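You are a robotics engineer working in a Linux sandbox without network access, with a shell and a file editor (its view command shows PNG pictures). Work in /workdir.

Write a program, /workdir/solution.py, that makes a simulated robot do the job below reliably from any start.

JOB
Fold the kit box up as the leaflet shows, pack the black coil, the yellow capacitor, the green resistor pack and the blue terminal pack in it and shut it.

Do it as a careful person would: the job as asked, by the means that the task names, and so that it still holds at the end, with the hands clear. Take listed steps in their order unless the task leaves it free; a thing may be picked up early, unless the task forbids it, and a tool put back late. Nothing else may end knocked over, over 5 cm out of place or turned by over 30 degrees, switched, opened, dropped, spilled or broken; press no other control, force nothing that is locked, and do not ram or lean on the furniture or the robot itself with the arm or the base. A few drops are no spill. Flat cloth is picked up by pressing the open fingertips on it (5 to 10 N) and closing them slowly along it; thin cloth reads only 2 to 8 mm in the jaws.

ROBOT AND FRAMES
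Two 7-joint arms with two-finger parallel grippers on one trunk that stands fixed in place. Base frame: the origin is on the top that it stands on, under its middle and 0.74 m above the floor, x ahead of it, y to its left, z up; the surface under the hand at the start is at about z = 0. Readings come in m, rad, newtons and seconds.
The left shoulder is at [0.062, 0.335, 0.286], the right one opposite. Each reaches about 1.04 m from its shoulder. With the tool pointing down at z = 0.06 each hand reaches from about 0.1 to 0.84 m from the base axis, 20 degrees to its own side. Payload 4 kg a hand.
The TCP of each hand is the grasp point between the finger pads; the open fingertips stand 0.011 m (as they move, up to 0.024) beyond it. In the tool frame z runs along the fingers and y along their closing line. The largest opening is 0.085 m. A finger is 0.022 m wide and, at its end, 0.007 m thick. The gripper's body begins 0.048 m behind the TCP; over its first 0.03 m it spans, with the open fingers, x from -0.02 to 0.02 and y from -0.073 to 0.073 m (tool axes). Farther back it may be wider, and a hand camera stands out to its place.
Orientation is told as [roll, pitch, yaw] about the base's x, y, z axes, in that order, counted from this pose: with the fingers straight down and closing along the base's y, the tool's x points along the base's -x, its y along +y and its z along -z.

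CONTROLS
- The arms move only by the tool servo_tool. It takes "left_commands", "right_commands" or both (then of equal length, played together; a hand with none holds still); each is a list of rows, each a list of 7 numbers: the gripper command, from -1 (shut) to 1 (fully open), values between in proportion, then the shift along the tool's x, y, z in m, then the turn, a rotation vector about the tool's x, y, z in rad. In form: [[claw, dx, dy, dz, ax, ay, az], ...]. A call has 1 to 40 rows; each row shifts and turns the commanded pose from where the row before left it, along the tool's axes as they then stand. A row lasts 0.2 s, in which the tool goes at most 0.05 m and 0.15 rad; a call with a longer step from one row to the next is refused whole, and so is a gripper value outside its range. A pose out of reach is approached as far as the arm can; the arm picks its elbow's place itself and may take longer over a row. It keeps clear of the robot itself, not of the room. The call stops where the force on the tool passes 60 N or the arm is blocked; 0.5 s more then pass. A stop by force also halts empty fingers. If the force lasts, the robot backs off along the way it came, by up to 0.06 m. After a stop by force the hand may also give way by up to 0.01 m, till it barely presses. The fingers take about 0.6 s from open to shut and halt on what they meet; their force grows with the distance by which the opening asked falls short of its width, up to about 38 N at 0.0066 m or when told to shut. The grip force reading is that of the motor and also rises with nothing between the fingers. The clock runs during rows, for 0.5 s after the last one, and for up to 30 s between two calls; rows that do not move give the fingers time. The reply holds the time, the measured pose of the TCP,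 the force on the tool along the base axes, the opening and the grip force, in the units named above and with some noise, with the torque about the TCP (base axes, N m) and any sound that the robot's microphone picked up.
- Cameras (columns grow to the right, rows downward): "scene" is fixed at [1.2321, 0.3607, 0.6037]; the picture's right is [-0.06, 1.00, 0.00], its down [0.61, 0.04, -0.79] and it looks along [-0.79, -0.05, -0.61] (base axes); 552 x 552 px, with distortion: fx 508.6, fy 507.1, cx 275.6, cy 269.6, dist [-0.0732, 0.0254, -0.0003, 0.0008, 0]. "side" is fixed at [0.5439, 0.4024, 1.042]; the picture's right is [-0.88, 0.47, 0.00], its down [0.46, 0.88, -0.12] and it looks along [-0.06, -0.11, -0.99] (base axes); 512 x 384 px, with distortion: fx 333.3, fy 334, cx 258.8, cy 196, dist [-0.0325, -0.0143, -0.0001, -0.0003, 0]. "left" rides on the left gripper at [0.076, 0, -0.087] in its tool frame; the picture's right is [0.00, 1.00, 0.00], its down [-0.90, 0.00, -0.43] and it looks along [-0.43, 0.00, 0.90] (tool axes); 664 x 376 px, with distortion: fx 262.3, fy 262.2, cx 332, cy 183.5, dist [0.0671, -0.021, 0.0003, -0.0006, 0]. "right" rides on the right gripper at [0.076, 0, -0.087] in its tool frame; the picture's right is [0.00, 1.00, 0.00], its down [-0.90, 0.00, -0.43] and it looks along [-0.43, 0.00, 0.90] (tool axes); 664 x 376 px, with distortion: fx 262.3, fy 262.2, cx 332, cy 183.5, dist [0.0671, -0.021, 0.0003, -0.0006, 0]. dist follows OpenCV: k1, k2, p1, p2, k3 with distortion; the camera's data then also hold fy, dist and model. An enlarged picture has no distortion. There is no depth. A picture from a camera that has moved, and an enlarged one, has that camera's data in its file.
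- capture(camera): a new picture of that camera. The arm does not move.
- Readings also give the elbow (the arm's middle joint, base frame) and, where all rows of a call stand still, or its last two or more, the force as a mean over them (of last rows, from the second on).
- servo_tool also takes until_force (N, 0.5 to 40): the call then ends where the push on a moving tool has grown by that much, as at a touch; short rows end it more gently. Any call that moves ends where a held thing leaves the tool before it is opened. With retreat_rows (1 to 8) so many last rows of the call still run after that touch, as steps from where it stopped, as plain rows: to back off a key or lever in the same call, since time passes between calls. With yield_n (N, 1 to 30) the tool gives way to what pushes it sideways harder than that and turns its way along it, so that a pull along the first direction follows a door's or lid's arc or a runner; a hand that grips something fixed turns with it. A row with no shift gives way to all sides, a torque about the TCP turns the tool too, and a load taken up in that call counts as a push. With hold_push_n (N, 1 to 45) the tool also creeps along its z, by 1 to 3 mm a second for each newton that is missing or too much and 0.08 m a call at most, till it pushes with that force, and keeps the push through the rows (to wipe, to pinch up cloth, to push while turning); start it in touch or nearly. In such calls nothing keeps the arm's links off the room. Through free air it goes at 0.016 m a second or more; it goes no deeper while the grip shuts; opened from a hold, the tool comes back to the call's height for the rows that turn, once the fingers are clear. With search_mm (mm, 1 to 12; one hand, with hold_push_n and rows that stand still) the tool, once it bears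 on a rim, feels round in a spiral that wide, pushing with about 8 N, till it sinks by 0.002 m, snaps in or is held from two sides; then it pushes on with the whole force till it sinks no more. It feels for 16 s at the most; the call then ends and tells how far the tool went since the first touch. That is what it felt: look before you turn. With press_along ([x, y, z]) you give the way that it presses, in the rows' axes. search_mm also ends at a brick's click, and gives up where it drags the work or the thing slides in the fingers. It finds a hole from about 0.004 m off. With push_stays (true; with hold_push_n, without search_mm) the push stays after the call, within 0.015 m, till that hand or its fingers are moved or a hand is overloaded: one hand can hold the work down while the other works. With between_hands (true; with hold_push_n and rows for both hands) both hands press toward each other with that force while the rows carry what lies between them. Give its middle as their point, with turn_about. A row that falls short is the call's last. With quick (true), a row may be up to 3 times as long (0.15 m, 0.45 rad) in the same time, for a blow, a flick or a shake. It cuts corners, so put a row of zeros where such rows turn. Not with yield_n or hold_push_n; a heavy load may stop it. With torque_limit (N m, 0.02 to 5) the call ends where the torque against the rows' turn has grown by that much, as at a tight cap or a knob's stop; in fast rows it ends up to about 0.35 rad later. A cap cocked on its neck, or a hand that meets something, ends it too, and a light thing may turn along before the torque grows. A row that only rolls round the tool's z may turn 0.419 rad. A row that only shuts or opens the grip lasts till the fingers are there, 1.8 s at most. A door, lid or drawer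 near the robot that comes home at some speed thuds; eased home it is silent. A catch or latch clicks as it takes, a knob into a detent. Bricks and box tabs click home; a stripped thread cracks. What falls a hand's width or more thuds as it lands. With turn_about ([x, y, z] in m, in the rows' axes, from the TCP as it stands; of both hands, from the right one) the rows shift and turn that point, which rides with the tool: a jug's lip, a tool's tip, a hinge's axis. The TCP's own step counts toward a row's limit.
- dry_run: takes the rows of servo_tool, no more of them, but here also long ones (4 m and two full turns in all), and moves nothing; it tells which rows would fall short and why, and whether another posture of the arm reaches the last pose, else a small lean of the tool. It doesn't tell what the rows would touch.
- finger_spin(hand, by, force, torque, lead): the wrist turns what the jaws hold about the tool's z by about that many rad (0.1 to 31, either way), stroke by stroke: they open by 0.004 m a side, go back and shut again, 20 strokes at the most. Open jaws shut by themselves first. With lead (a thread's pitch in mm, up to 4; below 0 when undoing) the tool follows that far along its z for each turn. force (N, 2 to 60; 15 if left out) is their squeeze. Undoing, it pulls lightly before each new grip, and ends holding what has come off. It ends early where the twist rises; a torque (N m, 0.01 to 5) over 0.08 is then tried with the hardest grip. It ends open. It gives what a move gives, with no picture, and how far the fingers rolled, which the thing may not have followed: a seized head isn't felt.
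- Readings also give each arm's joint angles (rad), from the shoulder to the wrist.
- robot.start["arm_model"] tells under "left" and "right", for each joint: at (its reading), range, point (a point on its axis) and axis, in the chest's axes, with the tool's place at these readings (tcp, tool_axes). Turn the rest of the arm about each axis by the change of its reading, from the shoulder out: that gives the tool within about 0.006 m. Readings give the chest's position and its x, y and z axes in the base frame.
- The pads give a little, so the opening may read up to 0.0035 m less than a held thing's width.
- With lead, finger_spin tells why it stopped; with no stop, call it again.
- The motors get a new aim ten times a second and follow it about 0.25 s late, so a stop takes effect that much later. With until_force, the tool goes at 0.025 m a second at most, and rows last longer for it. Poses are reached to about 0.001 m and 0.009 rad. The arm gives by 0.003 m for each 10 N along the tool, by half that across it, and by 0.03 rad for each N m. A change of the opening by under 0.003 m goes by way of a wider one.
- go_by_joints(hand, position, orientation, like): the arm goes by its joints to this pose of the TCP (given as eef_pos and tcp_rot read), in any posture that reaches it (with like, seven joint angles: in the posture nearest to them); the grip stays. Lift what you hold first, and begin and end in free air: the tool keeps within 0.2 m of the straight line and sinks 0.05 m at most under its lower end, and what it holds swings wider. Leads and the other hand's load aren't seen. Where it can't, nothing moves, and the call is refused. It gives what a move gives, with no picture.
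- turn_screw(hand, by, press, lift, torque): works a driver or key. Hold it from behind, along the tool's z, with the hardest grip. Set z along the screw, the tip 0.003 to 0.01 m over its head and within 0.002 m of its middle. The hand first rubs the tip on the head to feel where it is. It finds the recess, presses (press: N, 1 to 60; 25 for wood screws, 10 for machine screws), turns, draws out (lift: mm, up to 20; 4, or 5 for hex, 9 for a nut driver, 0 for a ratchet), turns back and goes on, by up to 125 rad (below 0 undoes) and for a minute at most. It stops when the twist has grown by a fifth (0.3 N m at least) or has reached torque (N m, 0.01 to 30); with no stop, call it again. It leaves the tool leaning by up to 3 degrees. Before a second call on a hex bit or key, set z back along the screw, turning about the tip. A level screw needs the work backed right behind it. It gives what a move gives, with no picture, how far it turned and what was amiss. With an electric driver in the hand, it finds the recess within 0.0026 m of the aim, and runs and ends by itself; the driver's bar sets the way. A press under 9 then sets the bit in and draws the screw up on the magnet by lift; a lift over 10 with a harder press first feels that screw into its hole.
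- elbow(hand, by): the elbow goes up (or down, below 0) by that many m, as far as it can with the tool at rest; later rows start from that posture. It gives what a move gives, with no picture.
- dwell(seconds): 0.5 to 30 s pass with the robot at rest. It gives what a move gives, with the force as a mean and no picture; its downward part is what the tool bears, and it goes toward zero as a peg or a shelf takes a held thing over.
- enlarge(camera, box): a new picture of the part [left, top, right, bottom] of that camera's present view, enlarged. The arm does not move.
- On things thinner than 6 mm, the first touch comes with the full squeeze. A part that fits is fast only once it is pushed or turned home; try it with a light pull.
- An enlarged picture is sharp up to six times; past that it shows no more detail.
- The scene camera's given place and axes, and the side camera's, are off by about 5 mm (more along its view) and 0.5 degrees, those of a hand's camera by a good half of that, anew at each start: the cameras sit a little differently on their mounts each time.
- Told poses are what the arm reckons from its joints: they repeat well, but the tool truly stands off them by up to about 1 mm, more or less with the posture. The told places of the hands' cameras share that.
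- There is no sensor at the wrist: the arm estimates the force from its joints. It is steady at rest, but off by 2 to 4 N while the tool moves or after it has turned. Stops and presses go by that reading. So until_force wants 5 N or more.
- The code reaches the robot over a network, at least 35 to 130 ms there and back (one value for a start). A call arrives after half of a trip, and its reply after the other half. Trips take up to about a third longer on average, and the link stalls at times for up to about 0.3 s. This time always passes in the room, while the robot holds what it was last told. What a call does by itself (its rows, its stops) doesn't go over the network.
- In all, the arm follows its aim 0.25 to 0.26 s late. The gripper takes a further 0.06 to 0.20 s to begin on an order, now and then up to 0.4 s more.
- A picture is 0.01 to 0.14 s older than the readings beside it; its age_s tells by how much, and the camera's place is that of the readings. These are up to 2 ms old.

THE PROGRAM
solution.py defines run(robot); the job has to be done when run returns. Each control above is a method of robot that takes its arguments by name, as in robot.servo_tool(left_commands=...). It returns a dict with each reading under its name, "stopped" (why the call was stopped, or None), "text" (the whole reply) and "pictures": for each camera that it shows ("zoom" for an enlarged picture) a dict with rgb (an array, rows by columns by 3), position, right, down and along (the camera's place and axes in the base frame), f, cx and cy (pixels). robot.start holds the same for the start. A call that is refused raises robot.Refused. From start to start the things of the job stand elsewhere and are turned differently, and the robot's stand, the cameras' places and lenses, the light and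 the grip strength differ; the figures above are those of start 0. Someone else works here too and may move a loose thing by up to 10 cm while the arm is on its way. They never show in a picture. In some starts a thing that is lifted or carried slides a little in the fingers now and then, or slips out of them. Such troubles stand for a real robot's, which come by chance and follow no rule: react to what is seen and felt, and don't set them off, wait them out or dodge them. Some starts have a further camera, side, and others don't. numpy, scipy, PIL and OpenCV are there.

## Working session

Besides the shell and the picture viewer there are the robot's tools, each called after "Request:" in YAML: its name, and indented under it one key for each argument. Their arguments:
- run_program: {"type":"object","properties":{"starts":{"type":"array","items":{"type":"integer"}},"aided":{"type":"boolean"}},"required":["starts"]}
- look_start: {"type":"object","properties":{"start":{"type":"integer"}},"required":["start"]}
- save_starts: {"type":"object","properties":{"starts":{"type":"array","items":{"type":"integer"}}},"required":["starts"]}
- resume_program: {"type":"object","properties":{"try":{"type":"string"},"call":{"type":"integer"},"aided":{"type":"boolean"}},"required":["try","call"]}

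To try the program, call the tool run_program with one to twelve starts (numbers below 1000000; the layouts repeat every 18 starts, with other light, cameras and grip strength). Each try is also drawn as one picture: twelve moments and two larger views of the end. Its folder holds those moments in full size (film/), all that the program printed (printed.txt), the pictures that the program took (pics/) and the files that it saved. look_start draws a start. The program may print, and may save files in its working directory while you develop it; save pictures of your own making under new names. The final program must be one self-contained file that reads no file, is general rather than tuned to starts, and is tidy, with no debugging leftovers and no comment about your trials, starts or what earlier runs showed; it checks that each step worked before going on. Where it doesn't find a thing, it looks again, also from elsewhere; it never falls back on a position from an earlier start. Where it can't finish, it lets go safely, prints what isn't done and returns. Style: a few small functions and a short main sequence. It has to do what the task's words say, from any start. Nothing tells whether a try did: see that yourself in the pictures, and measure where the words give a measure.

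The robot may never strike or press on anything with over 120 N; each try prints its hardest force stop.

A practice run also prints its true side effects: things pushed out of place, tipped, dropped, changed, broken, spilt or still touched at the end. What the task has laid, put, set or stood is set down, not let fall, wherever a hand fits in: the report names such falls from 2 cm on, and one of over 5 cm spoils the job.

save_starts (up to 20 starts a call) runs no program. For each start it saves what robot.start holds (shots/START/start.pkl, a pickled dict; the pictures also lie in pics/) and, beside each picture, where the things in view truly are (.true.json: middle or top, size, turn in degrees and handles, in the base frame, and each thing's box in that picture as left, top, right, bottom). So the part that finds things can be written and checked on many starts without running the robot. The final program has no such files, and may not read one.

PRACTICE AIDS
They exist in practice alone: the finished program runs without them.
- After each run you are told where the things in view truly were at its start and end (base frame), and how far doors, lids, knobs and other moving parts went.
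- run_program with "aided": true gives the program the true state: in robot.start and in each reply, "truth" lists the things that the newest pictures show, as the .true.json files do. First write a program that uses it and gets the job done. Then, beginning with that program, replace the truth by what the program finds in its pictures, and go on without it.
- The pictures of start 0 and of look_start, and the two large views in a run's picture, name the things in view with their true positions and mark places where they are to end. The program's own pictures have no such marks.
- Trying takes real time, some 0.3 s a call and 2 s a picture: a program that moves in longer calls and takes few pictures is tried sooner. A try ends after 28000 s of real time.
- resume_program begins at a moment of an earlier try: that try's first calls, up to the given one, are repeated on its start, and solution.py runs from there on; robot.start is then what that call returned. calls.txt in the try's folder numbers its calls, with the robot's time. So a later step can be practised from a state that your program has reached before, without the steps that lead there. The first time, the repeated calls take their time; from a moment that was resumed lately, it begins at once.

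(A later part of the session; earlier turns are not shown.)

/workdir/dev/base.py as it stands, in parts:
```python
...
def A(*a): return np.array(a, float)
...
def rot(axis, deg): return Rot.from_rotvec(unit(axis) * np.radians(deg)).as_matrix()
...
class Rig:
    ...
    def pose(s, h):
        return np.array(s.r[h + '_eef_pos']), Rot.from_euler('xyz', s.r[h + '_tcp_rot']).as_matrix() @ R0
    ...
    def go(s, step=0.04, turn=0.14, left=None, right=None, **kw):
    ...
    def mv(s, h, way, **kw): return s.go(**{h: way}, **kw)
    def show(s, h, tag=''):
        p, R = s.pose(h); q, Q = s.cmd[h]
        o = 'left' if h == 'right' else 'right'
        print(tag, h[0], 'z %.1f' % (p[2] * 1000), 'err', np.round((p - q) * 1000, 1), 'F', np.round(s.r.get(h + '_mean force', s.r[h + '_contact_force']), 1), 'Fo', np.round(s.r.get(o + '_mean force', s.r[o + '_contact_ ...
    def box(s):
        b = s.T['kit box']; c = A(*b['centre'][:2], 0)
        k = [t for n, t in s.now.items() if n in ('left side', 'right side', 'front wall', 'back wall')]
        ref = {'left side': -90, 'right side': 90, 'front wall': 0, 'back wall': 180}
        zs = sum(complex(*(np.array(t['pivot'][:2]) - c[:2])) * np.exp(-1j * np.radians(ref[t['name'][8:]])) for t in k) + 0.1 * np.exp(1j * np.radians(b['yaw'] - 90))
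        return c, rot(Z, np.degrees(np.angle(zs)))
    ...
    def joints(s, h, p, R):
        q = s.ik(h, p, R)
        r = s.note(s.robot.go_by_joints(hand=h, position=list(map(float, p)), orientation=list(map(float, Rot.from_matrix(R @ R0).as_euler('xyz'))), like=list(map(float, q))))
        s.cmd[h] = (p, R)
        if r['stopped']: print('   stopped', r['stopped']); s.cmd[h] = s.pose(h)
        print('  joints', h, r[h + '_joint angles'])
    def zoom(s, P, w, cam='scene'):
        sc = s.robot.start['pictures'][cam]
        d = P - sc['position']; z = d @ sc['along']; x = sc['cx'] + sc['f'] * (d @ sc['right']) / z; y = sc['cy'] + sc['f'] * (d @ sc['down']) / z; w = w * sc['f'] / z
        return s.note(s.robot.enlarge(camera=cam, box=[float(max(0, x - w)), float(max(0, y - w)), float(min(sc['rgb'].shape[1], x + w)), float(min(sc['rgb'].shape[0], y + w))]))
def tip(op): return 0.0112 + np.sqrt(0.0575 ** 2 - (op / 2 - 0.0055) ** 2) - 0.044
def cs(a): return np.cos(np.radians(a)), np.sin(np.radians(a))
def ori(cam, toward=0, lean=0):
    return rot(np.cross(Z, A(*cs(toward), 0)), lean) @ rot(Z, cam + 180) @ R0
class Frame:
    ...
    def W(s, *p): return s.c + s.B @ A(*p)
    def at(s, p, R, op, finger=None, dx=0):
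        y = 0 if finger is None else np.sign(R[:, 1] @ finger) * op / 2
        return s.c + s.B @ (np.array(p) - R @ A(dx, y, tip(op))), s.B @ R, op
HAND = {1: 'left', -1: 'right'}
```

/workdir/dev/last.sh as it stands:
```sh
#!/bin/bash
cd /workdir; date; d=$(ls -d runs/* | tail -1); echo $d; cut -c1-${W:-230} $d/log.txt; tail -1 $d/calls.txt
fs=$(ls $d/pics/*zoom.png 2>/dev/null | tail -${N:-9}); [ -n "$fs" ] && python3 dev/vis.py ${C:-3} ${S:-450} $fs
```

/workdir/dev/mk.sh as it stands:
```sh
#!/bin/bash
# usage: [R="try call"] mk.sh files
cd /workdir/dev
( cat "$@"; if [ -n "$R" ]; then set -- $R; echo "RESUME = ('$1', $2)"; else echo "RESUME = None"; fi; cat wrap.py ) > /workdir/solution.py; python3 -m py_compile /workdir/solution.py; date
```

```bash
cd /workdir/dev; N=6 C=3 S=400 ./last.sh
```

```text
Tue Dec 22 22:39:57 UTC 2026
runs/020_start13
[2]   joints left [0.148, 0.267, 0.052, 1.868, -0.281, 1.018, -1.442]
[5] edge l z 24.2 err [1.  8.6 0.1] F [ 2.  13.2 -1.9] Fo [ 1. -7. 27.] op 0.0 | 428,177,2 y85 t0 
[6] lift l z 65.1 err [1.2 8.2 4.9] F [ 0.7 11.7  9.2] Fo [ 1. -8. 27.] op 0.0 | 428,176,1 y85 t0 RS=53
[7] rest l z 27.7 err [-0.3  0.2  0.3] F [ 3.5 -2.5 -4.4] Fo [ 0. -8. 28.] op 0.0 | 428,176,2 y85 t0 RS=23
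[8] over l z 50.6 err [-0.3  4.6  5.9] F [ 0.9  5.  11.5] Fo [ 1. -7. 28.] op 0.0 | 428,176,1 y85 t0 RFE=-11 RS=141
[9] flat l z 38.6 err [-0.5  3.3 12.5] F [-3.6  4.3 27. ] Fo [ 1. -7. 28.] op 0.0 | 428,176,1 y85 t0 RFE=-79 RS=162
[10] rel l z 105.0 err [-0.6  0.3  0.6] F [ 3.2 -3.1 -1.1] Fo [ 0. -7. 28.] op 0.0 | 428,176,2 y85 t0 RFE=-37 RS=83
[11]  l z 24.4 err [ 1.  -0.5 13.9] F [-3.1 -2.  32. ] Fo [3. 0. 4.] op 53.6 | 428,176,2 y85 t0 RFE=-37 RS=83
[12] edge r z 24.4 err [ 0.4 -9.1  0.3] F [  1.5 -14.8   7.9] Fo [-2. -2. 31.] op 0.0 | 429,177,2 y86 t0 RFE=-37 RS=83
[13] lift r z 64.0 err [ 1.3 -9.2  3.8] F [  0.8 -15.3  13.8] Fo [-2.  1. 28.] op 0.0 | 430,178,1 y86 t0 LS=51 RFE=-37 RS=83
[14] rest r z 27.4 err [ 0.8 -1.  -0. ] F [ 5.4 -0.1  4.3] Fo [-2.  1. 28.] op 0.0 | 430,178,1 y86 t0 LS=21 RFE=-37 RS=83
[15] over r z 50.6 err [-0.2 -4.   5.9] F [ -1.9 -11.   15.2] Fo [-2.  1. 30.] op 0.0 | 430,178,1 y86 t0 LFE=-11 LS=141 RFE=-37 RS=83
[16] flat r z 38.8 err [ 0.4 -2.4 12.7] F [ -4.5 -12.8  27. ] Fo [-1.  1. 30.] op 0.0 | 430,178,1 y86 t0 LFE=-78 LS=161 RFE=-37 RS=83
[17] rel r z 104.5 err [0.1 0.3 0.1] F [ 4.8 -1.2  2.8] Fo [-2.  0. 29.] op 0.0 | 430,178,1 y86 t0 LFE=-37 LS=82 RFE=-37 RS=83
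[18] ear r z 43.9 err [-0.1  0.5  0.5] F [4.2 1.5 3.9] Fo [-1. -1. 31.] op 0.0 | 430,178,1 y86 t0 LFE=-37 LS=82 RFE=-37 RS=83
[19] rel r z 110.2 err [-0.   0.1  0.8] F [ 4.1 -0.4  3.3] Fo [-0. -1. 32.] op 0.0 | 430,178,1 y86 t0 LS=82 RFE=-37 RS=83
[20] ear r z 43.8 err [0.3 0.2 0.4] F [5.3 1.7 2.1] Fo [-1.  0. 31.] op 0.0 | 430,178,1 y86 t0 LFE=170 LS=76 RFE=-37 RS=83
[21] rel r z 110.6 err [0.5 0.4 1.2] F [ 4.1 -0.2  3.4] Fo [-2. -1. 32.] op 0.0 | 430,178,1 y86 t0 LFE=87 LS=76 RFE=-37 RS=83
[22]  r z 25.2 err [ 2.9  2.  14.7] F [ 3.4 -1.4 29.6] Fo [ 2. -4. -2.] op 51.8 | 427,168,2 y88 t0 LFE=86 LS=92 RS=83
[23] ear l z 44.2 err [-4.4 -4.7  0.8] F [ -5.1 -13.3   1.4] Fo [ 5.  2. 27.] op 0.0 | 430,169,3 y87 t1 BW=1 LFE=86 LS=92 RFE=-36 RS=76
[24] rel l z 109.5 err [-0.3  0.2  0.1] F [ 1.4 -4.7 -2.4] Fo [ 6.  4. 26.] op 0.0 | 430,169,2 y87 t0 LFE=86 LS=92 RS=82
[25] ear l z 43.6 err [ 0.1 -0.7  0.2] F [ 1.9 -4.3 -1.5] Fo [ 5.  3. 26.] op 0.0 | 430,169,2 y87 t0 LFE=86 LS=92 RFE=172 RS=68
[26] rel l z 109.8 err [0.3 0.3 0.4] F [ 2.1 -3.3 -1.4] Fo [ 5.  3. 26.] op 0.0 | 430,169,2 y87 t0 LFE=86 LS=92 RFE=89 RS=68
[29] edge l z 28.3 err [8.9 1.4 4.2] F [14.8 -2.8 -3.5] Fo [ 2.  2. 27.] op 0.0 | 426,169,2 y88 t0 FW=1 IW=1 LFE=86 LS=92 RFE=88 RS=68 WT=1
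[30] lift l z 67.3 err [7.4 0.7 7.4] F [11.9 -5.9  5.3] Fo [ 2.  1. 27.] op 0.0 | 426,169,1 y88 t0 IW=31 LFE=86 LS=92 RFE=88 RS=68 WT=24
[31] rest l z 26.9 err [ 0.  -0.1 -0.5] F [ 1.3 -5.4 -4.1] Fo [ 2.  1. 26.] op 0.0 | 426,169,2 y88 t0 IW=9 LFE=86 LS=92 RFE=88 RS=68 WT=6
[32] C l z 28.8 err [ 0.3 -0.3  0.6] F [ 4.6 -4.2 -3.5] Fo [ 2.  1. 27.] op 0.0 | 426,169,2 y88 t0 IW=9 LFE=86 LS=92 RFE=88 RS=68 WT=6
[33] (12, 17, 24, 32, 42, 54, 66, 78, 90, 100) l z 115.2 err [ 0.1 -0.6  1.3] F [ 5.5 -4.5  1.1] Fo [ 2.  2. 26.] op 0.0 | 426,169,1 y88 t0 FW=82 IW=23 LFE=89 LS=92 RFE=88 RS=68 WT=19
[34] slide l z 94.4 err [ 0.4 -0.2  0.2] F [ 4.2 -5.6  0.1] Fo [ 2.  2. 26.] op 0.0 | 426,169,1 y88 t0 FW=84 IW=17 LFE=89 LS=92 RFE=88 RS=68 WT=14
[35] (0.079, 0.072) l z 94.2 err [ 0.8 -0.4  0. ] F [ 3.8 -5.5 -2.7] Fo [ 2.  2. 26.] op 0.0 | 426,169,2 y88 t0 FW=90 IW=17 LFE=90 LS=92 RFE=94 RS=68 WT=14
[36] (0.071, 0.069) l z 92.6 err [ 3.2 -0.5  1.4] F [ 7.2 -5.7 -0.9] Fo [ 2.  2. 26.] op 0.0 | 425,169,1 y88 t0 FW=90 IW=22 LFE=90 LS=92 RFE=99 RS=69 WT=22
[37] (0.066, 0.064) l z 89.3 err [ 3.5 -0.5  3.1] F [10.2 -5.3  1.7] Fo [ 2.  2. 26.] op 0.0 | 425,169,1 y88 t0 FW=91 IW=26 LFE=90 LS=92 RFE=104 RS=71 WT=33
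[38] (0.064, 0.058) l z 84.7 err [ 2.8 -0.6  4.5] F [ 7.4 -4.8  5.1] Fo [ 2.  2. 26.] op 0.0 | 425,169,1 y88 t0 FW=91 IW=26 LFE=90 LS=92 RFE=110 RS=75 WT=47
[40] (0.065, 0.054) l z 82.6 err [ 0.9 -0.4  6.4] F [ 2.6 -4.7 10. ] Fo [ 2.  2. 26.] op 0.0 | 425,169,1 y88 t0 FW=90 IW=26 LFE=90 LS=92 RFE=112 RS=78 WT=52
[41] (0.067, 0.05) l z 81.9 err [ 1.3 -0.5  9.7] F [ 0.9 -3.6 15.6] Fo [ 2.  2. 26.] op 0.0 | 425,169,1 y88 t0 FW=87 IW=23 LFE=90 LS=92 RFE=110 RS=79 WT=60
[42] (0.068, 0.046) l z 80.8 err [ 3.1 -0.5 12.6] F [ 2.6 -3.9 21.7] Fo [ 2.  2. 26.] op 0.0 | 425,169,1 y88 t0 FW=83 IW=16 LFE=90 LS=92 RFE=108 RS=81 WT=72
[43] (0.069, 0.042) l z 78.8 err [ 6.  -0.5 14.6] F [ 6.1 -4.6 23.2] Fo [ 2.  2. 26.] op 0.0 | 425,169,1 y88 t0 FW=78 IW=8 LFE=90 LS=92 RFE=105 RS=85 WT=86
[45] straddle r z 31.6 err [2.3 0.7 1.5] F [4.3 0.3 5.4] Fo [ 5. -4. 24.] op 75.6 | 421,174,2 y86 t0 FW=76 IW=6 LFE=88 LS=88 RFE=103 RS=86 WT=90
[47] (0.094, 0.016, 0.045) r z 34.7 err [ 0.9  0.9 -2.1] F [6.1 2.9 3.5] Fo [ 7. -4. 24.] op 58.0 | 421,173,2 y86 t0 FW=76 IW=6 LFE=88 LS=87 RFE=98 RS=85 WT=89
[48] (0.0935, 0.018, 0.035) r z 35.1 err [-2.   1.3 -4.9] F [ 2.6  3.7 -0.7] Fo [ 9. -4. 21.] op 58.0 | 422,172,2 y86 t0 FW=76 IW=6 LFE=88 LS=87 RFE=96 RS=85 WT=88
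[49] (0.0935, 0.018, 0.026) r z 35.2 err [-3.5  1.4 -5.5] F [ 0.4  2.1 -1.7] Fo [10. -5. 22.] op 58.0 | 423,171,2 y87 t0 FW=75 IW=6 LFE=88 LS=87 RFE=95 RS=85 WT=88
[50] (0.093, 0.016, 0.02) r z 35.1 err [-4.8  1.4 -3.9] F [-1.   1.3  1. ] Fo [10. -7. 22.] op 58.0 | 423,170,2 y87 t0 FW=74 IW=7 LFE=88 LS=87 RFE=94 RS=85 WT=88
[51] (0.093, 0.014, 0.015) r z 34.6 err [-5.1  1.7 -2.6] F [-2.9 -0.6  3.3] Fo [12. -5. 20.] op 58.0 | 423,170,2 y88 t0 FW=72 IW=9 LFE=88 LS=87 RFE=92 RS=86 WT=88
[52] (0.093, 0.014, 0.01) r z 34.4 err [-5.9  2.1 -2.8] F [-3.6 -0.8  3.7] Fo [13. -5. 19.] op 58.0 | 423,169,2 y88 t0 FW=71 IW=10 LFE=87 LS=87 RFE=91 RS=86 WT=88
[53] (0.091, 0.014, 0.006) r z 34.3 err [-5.7  2.2 -2.9] F [-3.3 -0.7  3.7] Fo [13. -4. 19.] op 58.0 | 423,169,2 y88 t0 FW=71 IW=10 LFE=87 LS=87 RFE=91 RS=86 WT=88
[55] left off r z 37.7 err [1.  0.5 0.5] F [5.1 0.3 4.9] Fo [ 2. -5. -2.] op 57.2 | 430,169,4 y87 t1 BW=1 FW=69 IW=25 LFE=87 LS=84 RFE=89 RS=84 WT=75
[56] open r z 36.3 err [ 0.8 -0.  -0.2] F [5.3 0.5 5. ] Fo [ 1. -4. -3.] op 57.2 | 430,169,3 y87 t1 FW=69 IW=25 LFE=87 LS=84 RFE=89 RS=84 WT=75
57 116.5 s enlarge
```

View /workdir/tmp/a.png

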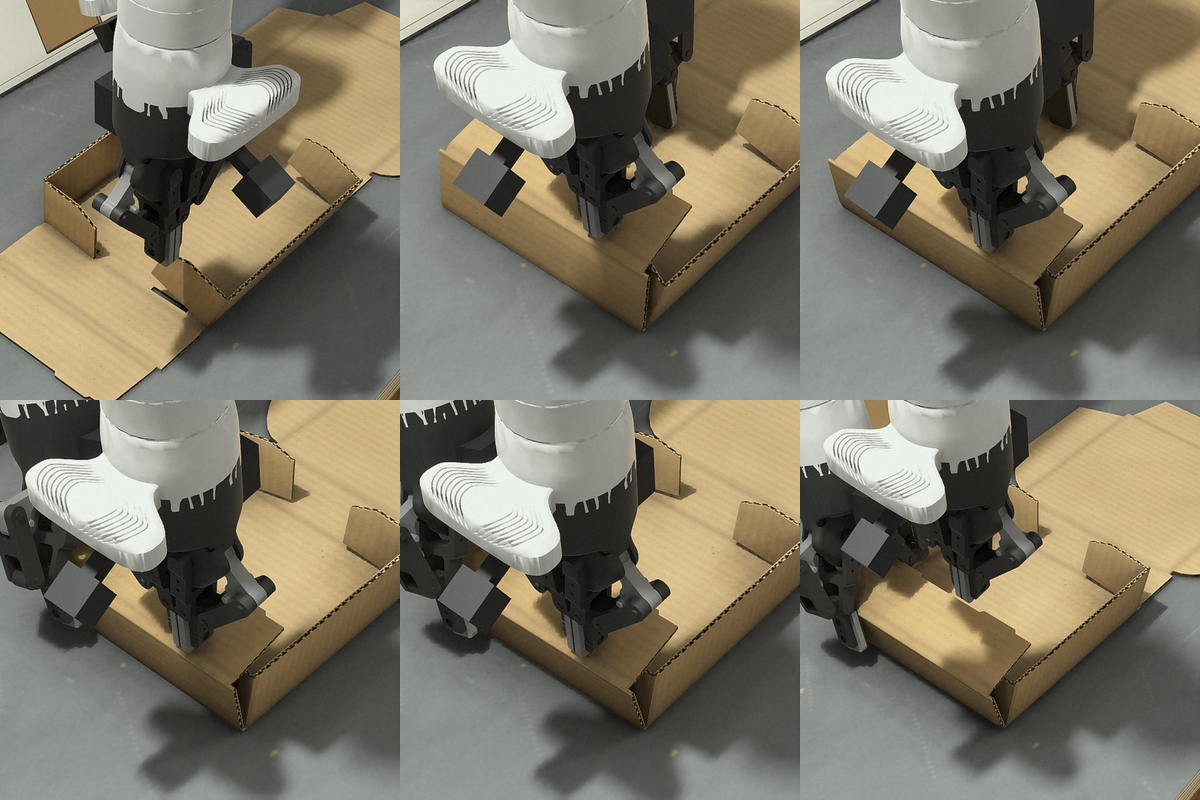

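```bash
cd /workdir/dev; cat > s25.py <<'E'
def holdpose(F, sg, z, u=0, v=0.045, op=0.05):
    return F.at((u, sg * v, z), ori(sg * 90, sg * 90, 13), op, dx=0.008)
def down(F, sg, **kw): return [holdpose(F, sg, z, **kw) for z in (0.08, 0.04, 0.012, 0.007, 0.005, 0.002, -0.004, -0.012)]
def up(F, sg, **kw): return [holdpose(F, sg, z, op=0.06, **kw) for z in (0.0, 0.01, 0.08)]
def nail(F, deg, t=0, lean=0):
    """closed fingers, flat side toward the box; returns P(d, z)"""
    n = A(*cs(deg), 0); R = ori(deg, deg, lean)
    return lambda d, z: F.at(n * d + np.cross(Z, n) * t + Z * z, R, 0, dx=-0.011)
def arc(P, hinge, r, angles): return [P(hinge + r * cs(a)[0], 0.0003 + r * cs(a)[1]) for a in angles]
def nailpos(g, F, h):
    p, R = g.pose(h); return F.B.T @ (p + R @ A(-0.011, 0, tip(0)) - F.c)
def hook(g, F, h, deg, t, hinge, edge):
    P = nail(F, deg, t); n = A(*cs(deg), 0); r = edge - hinge - 0.009
    g.mv(h, [P(edge + 0.008, z) for z in (0.06, 0.012, 0.003, 0.0, -0.0005)] + [P(edge + d, -0.0005) for d in (0.004, -0.001, -0.006, -0.006)])
    off = nailpos(g, F, h) @ n - edge; F.c = F.c + F.B @ n * off; g.show(h, 'edge %.1f' % (off * 1000))
    g.mv(h, arc(P, hinge, r, (-1, -1, 3, 8, 14, 21, 28, 36, 44, 52, 60))); g.show(h, 'lift')
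    g.mv(h, arc(P, hinge, r + 0.012, (58,)) + [P(edge + 0.006, 0.055), P(edge + 0.008, 0.02), P(edge + 0.008, 0.003)]); g.show(h, 'rest')
def side(g, F, sg):
    h = HAND[sg]; P = nail(F, sg * 90)
    hook(g, F, h, sg * 90, 0, 0.0864, 0.1378)
    g.mv(h, arc(P, 0.0864, 0.046, (4,)) + arc(P, 0.0864, 0.040, (15, 30, 45, 60, 75, 90, 105, 120, 135)) + arc(P, 0.0864, 0.042, (148, 158, 160))); g.show(h, 'over')
    g.mv(h, arc(P, 0.0864, 0.042, (140, 120, 100, 80)) + [P(0.098, 0.08)]); g.show(h, 'rel')
def ears(g, F, sg):
    h = HAND[sg]; R = ori(sg * 90)
    for end in (-1, 1):
        def E(a, r=0.038, z=0.019):
            c, s = cs(a); d = 0.0015 + 0.008 * abs(s) + 0.011 * abs(c)
            return F.at((end * (0.088 + r * c + d * s), sg * (0.0905 - r * s + d * c), z), R, 0)
        g.mv(h, [E(-45, z=0.085), E(-45, z=0.075), E(-45), E(-30)] + [E(a) for a in (0, 20, 40, 60, 80, 100, 120, 140, 155, 165, 168)]); g.show(h, 'ear')
        g.mv(h, [E(150), E(120), E(95), E(70), E(65, z=0.085)]); g.show(h, 'rel')
def wallgrip(F, z, op, v=0.0864): return F.at((-0.03, -v, z), ori(0), op)
def steps23(g, F):
    g.joints('left', *holdpose(F, 1, 0.2)[:2])
    over = lambda sg: nail(F, sg * 90)(0.146, 0.08)
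    g.go(left=[over(1)], right=[F.at((0, -0.16, 0.3), ori(100), 0.05), F.at((0, -0.1, 0.2), ori(0), 0.05)] + down(F, -1))
    side(g, F, 1)
    g.go(right=up(F, -1) + [over(-1)], left=[holdpose(F, 1, 0.08, v=0.08)] * 3 + down(F, 1)); g.show('left')
    side(g, F, -1); ears(g, F, -1)
    g.mv('right', [wallgrip(F, 0.08, 0.04, 0.11), wallgrip(F, 0.07, 0.04, 0.096), wallgrip(F, 0.025, 0.04, 0.096), wallgrip(F, 0.025, 0.02)] + [wallgrip(F, 0.025, 0)] * 4); g.show('right', 'grip')
    g.go(left=up(F, 1) + [F.at((-0.1, 0.12, 0.085), ori(90), 0)], right=[wallgrip(F, 0.019, 0), wallgrip(F, 0.014, 0)]); g.show('right')
    ears(g, F, 1)
    P = nail(F, 90, -0.04)
    g.mv('left', [P(0.115, 0.08), P(0.115, 0.035), P(0.1, 0.035), P(0.088, 0.035), P(0.088, 0.035), P(0.11, 0.04), P(0.11, 0.085)]); g.show('left', 'tap')
def step4(g, F):
    h = 'left'; P = nail(F, 0, -0.015)
    g.mv(h, [P(0.2055, 0.085)])
    hook(g, F, h, 0, -0.015, 0.146, 0.198)
    P = nail(F, 0, 0.04, 10); E = lambda u, z: P(u - 0.002, z - 0.011)
    g.mv(h, [P(0.21, 0.008), P(0.203, 0.006), P(0.196, 0.006)] + arc(E, 0.0913, 0.104, (12, 17, 24, 32, 42, 54, 66, 78, 90, 100))); g.show(h, 'up')
def step5(g, F):
    h = 'left'; P = nail(F, 0, 0.04, 10)
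    g.mv(h, [P(*w) for w in ((0.08, 0.08), (0.087, 0.072), (0.085, 0.072), (0.079, 0.072), (0.071, 0.069), (0.066, 0.064), (0.063, 0.058))]); g.show(h, 'roll')
    for w in ((0.062, 0.052), (0.061, 0.047), (0.060, 0.043)):
        g.mv(h, [P(*w)] * 2); g.show(h, w)
    g.zoom(F.W(0.06, 0, 0.04), 0.13)
    h = 'right'
    Q = lambda u, z, op, l=0: F.at((u, -0.052, z), rot(Y, l) @ ori(-90, -90, 20), op, X)
    g.mv(h, [wallgrip(F, 0.024, 0)] + [wallgrip(F, 0.025, 0.042)] * 3 + [wallgrip(F, 0.085, 0.042, 0.09), F.at((0, -0.1, 0.09), ori(-90, -90, 20), 0.042), Q(0.098, 0.075, 0.042, 10), Q(0.097, 0.06, 0.042, 10)]); g.show(h, 'straddle')
    for w in ((0.096, 0.046, 0.042, 10), (0.095, 0.037, 0.04, 6), (0.094, 0.031, 0.034, 2), (0.0935, 0.024, 0.026), (0.093, 0.02, 0.018), (0.093, 0.016, 0.013), (0.093, 0.016, 0.009), (0.091, 0.016, 0.005)):
        g.mv(h, [Q(*w)] * 2); g.show(h, w)
    g.zoom(F.W(0.06, 0, 0.04), 0.13)
    g.mv('left', [P(0.066, 0.06), P(0.075, 0.12)]); g.show(h, 'left off')
    g.mv(h, [Q(0.103, 0.016, 0.03)] * 3); g.show(h, 'open')
E
cat > e4.py <<'E'
def run(robot):
    g = Rig(robot); F = Frame(*g.box())
    g.zoom(F.W(0.03, 0, 0.0), 0.14)
    steps23(g, F)
    g.zoom(F.W(0.03, 0, 0.04), 0.16)
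    step4(g, F)
    step5(g, F)
    g.zoom(F.W(0.03, 0, 0.04), 0.16)
E
./mk.sh base.py s25.py e4.py
```

```text
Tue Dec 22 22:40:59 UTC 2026
```

Request:
run_program:
  starts: [13,16]
  aided: true

```text
start 13: the program ran to its end; ended at 121 s after 50 calls; force stops 0; side effects: kit front is still touched; kit inner is still touched; picture: runs/021_start13/film.png
truly, at the start (base frame, m): kit box middle [0.428, 0.177, 0.002], turned 86.0 degrees; black coil middle [0.666, 0.323, 0.011], turned -84.0 degrees; kit box inside top [0.426, 0.177, 0.003], turned 86.0 degrees; yellow capacitor middle [0.771, 0.206, 0.011], turned -178.0 degrees; green resistor pack middle [0.731, 0.107, 0.009], turned -41.0 degrees; blue terminal pack middle [0.886, 0.166, 0.011], turned 166.0 degrees; leaflet middle [0.405, -0.159, 0.133], turned 173.0 degrees; kit box right side middle [0.437, 0.289, 0.002], turned to 0.0 degrees (shut 90.0, open 0.0); kit box left side middle [0.419, 0.065, 0.002], turned to 0.0 degrees (shut 90.0, open 0.0); kit box right back ear middle [0.32, 0.298, 0.002], turned to 0.0 degrees (shut 90.0, open 0.0); kit box left back ear middle [0.303, 0.074, 0.002], turned to 0.0 degrees (shut 90.0, open 0.0); kit box right front ear middle [0.554, 0.28, 0.002], turned to -0.0 degrees (shut 90.0, open 0.0); kit box left front ear middle [0.536, 0.056, 0.002], turned to -0.0 degrees (shut 90.0, open 0.0); kit box back wall middle [0.311, 0.186, 0.002], turned to -0.0 degrees (shut 90.0, open 0.0); kit box left lid wing middle [0.188, 0.093, 0.002], turned to 0.0 degrees (shut 90.0, open 0.0); kit box right lid wing middle [0.204, 0.297, 0.002], turned to 0.0 degrees (shut 90.0, open 0.0)
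truly, at the end (base frame, m): kit box middle [0.437, 0.181, 0.002], turned 87.0 degrees; black coil middle [0.666, 0.323, 0.011], turned -84.0 degrees; kit box inside top [0.436, 0.181, 0.003], turned 87.0 degrees; yellow capacitor middle [0.771, 0.206, 0.011], turned -178.0 degrees; green resistor pack middle [0.731, 0.107, 0.009], turned -41.0 degrees; blue terminal pack middle [0.886, 0.166, 0.011], turned 166.0 degrees; kit box left front ear middle [0.523, 0.119, 0.028], turned to 89.5 degrees (shut 90.0, open 0.0); kit box inner wall middle [0.511, 0.177, 0.031], turned to 65.6 degrees (shut 90.0, open 0.0); kit box wall top middle [0.527, 0.176, 0.053], turned to 86.7 degrees (shut 90.0, open 0.0); kit box front wall middle [0.53, 0.176, 0.027], turned to 88.2 degrees (shut 90.0, open 0.0); kit box left side middle [0.433, 0.094, 0.027], turned to 89.0 degrees (shut 90.0, open 0.0); kit box right front ear middle [0.528, 0.234, 0.028], turned to 89.5 degrees (shut 90.0, open 0.0); kit box right side middle [0.442, 0.268, 0.027], turned to 89.0 degrees (shut 90.0, open 0.0); kit box left back ear middle [0.343, 0.127, 0.028], turned to 83.4 degrees (shut 90.0, open 0.0); kit box back wall middle [0.32, 0.187, 0.002], turned to 0.0 degrees (shut 90.0, open 0.0); kit box right back ear middle [0.348, 0.244, 0.028], turned to 81.4 degrees (shut 90.0, open 0.0)
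truly, parts that move: kit box right side turns from 90 (shut) to 0 (open) degrees: 0 at the start, 0 to 146.9 on the way, 89 at the end; kit box left side turns from 90 (shut) to 0 (open) degrees: 0 at the start, 0 to 146.8 on the way, 89 at the end; kit box right back ear turns from 90 (shut) to 0 (open) degrees: 0 at the start, -25.6 to 159.4 on the way, 81.4 at the end; kit box left back ear turns from 90 (shut) to 0 (open) degrees: 0 at the start, -25.4 to 164.8 on the way, 83.4 at the end; kit box right front ear turns from 90 (shut) to 0 (open) degrees: -0 at the start, -25.7 to 161.5 on the way, 89.5 at the end; kit box left front ear turns from 90 (shut) to 0 (open) degrees: -0 at the start, -25.4 to 164.4 on the way, 89.5 at the end; kit box back wall turns from 90 (shut) to 0 (open) degrees: -0 at the start, -0 to 0.2 on the way, 0 at the end; kit box left lid wing turns from 90 (shut) to 0 (open) degrees: 0 at the start, 0 to 0 on the way, 0 at the end

start 16: the program ran to its end; ended at 114 s after 50 calls; force stops 0; side effects: none; picture: runs/021_start16/film.png
truly, at the start (base frame, m): kit box middle [0.447, 0.194, 0.002], turned 76.0 degrees; black coil middle [0.731, 0.055, 0.011], turned 102.0 degrees; kit box inside top [0.446, 0.195, 0.003], turned 76.0 degrees; yellow capacitor middle [0.883, 0.121, 0.011], turned -98.0 degrees; green resistor pack middle [0.825, 0.307, 0.009], turned -178.0 degrees; blue terminal pack middle [0.794, 0.195, 0.011], turned 120.0 degrees; leaflet middle [0.445, -0.163, 0.133], turned 176.0 degrees; kit box right side middle [0.475, 0.303, 0.002], turned to 0.0 degrees (shut 90.0, open 0.0); kit box right front ear middle [0.588, 0.274, 0.002], turned to -0.0 degrees (shut 90.0, open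 0.0); kit box left side middle [0.42, 0.085, 0.002], turned to 0.0 degrees (shut 90.0, open 0.0); kit box right back ear middle [0.361, 0.331, 0.002], turned to 0.0 degrees (shut 90.0, open 0.0); kit box left back ear middle [0.307, 0.114, 0.002], turned to 0.0 degrees (shut 90.0, open 0.0); kit box left front ear middle [0.534, 0.057, 0.002], turned to -0.0 degrees (shut 90.0, open 0.0); kit box front wall middle [0.561, 0.166, 0.002], turned to -0.0 degrees (shut 90.0, open 0.0); kit box wall top middle [0.589, 0.159, 0.002], turned to -0.0 degrees (shut 90.0, open 0.0); kit box inner wall middle [0.617, 0.152, 0.002], turned to 0.0 degrees (shut 90.0, open 0.0)
truly, at the end (base frame, m): kit box middle [0.449, 0.2, 0.002], turned 77.0 degrees; black coil middle [0.731, 0.055, 0.011], turned 102.0 degrees; kit box inside top [0.448, 0.2, 0.003], turned 77.0 degrees; yellow capacitor middle [0.883, 0.121, 0.011], turned -98.0 degrees; green resistor pack middle [0.825, 0.307, 0.009], turned -178.0 degrees; blue terminal pack middle [0.794, 0.195, 0.011], turned 120.0 degrees; kit box left front ear middle [0.522, 0.123, 0.028], turned to 89.6 degrees (shut 90.0, open 0.0); kit box inner wall middle [0.532, 0.18, 0.029], turned to 106.5 degrees (shut 90.0, open 0.0); kit box front wall middle [0.539, 0.179, 0.027], turned to 89.9 degrees (shut 90.0, open 0.0); kit box wall top middle [0.535, 0.18, 0.054], turned to 72.4 degrees (shut 90.0, open 0.0); kit box left side middle [0.429, 0.115, 0.027], turned to 88.4 degrees (shut 90.0, open 0.0); kit box right front ear middle [0.549, 0.236, 0.028], turned to 89.6 degrees (shut 90.0, open 0.0); kit box right side middle [0.47, 0.285, 0.027], turned to 88.4 degrees (shut 90.0, open 0.0); kit box left back ear middle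 [0.347, 0.164, 0.028], turned to 83.6 degrees (shut 90.0, open 0.0); kit box right back ear middle [0.373, 0.279, 0.028], turned to 80.9 degrees (shut 90.0, open 0.0); kit box back wall middle [0.335, 0.227, 0.002], turned to 0.0 degrees (shut 90.0, open 0.0)
truly, parts that move: kit box right side turns from 90 (shut) to 0 (open) degrees: 0 at the start, 0 to 146.4 on the way, 88.4 at the end; kit box right front ear turns from 90 (shut) to 0 (open) degrees: -0 at the start, -23.9 to 160.6 on the way, 89.6 at the end; kit box left side turns from 90 (shut) to 0 (open) degrees: 0 at the start, 0 to 146.6 on the way, 88.4 at the end; kit box right back ear turns from 90 (shut) to 0 (open) degrees: 0 at the start, -23.8 to 160.3 on the way, 80.9 at the end; kit box left back ear turns from 90 (shut) to 0 (open) degrees: 0 at the start, -24.3 to 165.5 on the way, 83.6 at the end; kit box left front ear turns from 90 (shut) to 0 (open) degrees: -0 at the start, -24.4 to 165.4 on the way, 89.6 at the end; kit box front wall turns from 90 (shut) to 0 (open) degrees: -0 at the start, -0.1 to 91.3 on the way, 89.9 at the end; kit box wall top turns from 90 (shut) to 0 (open) degrees: -0 at the start, -0 to 94.4 on the way, 72.4 at the end
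```

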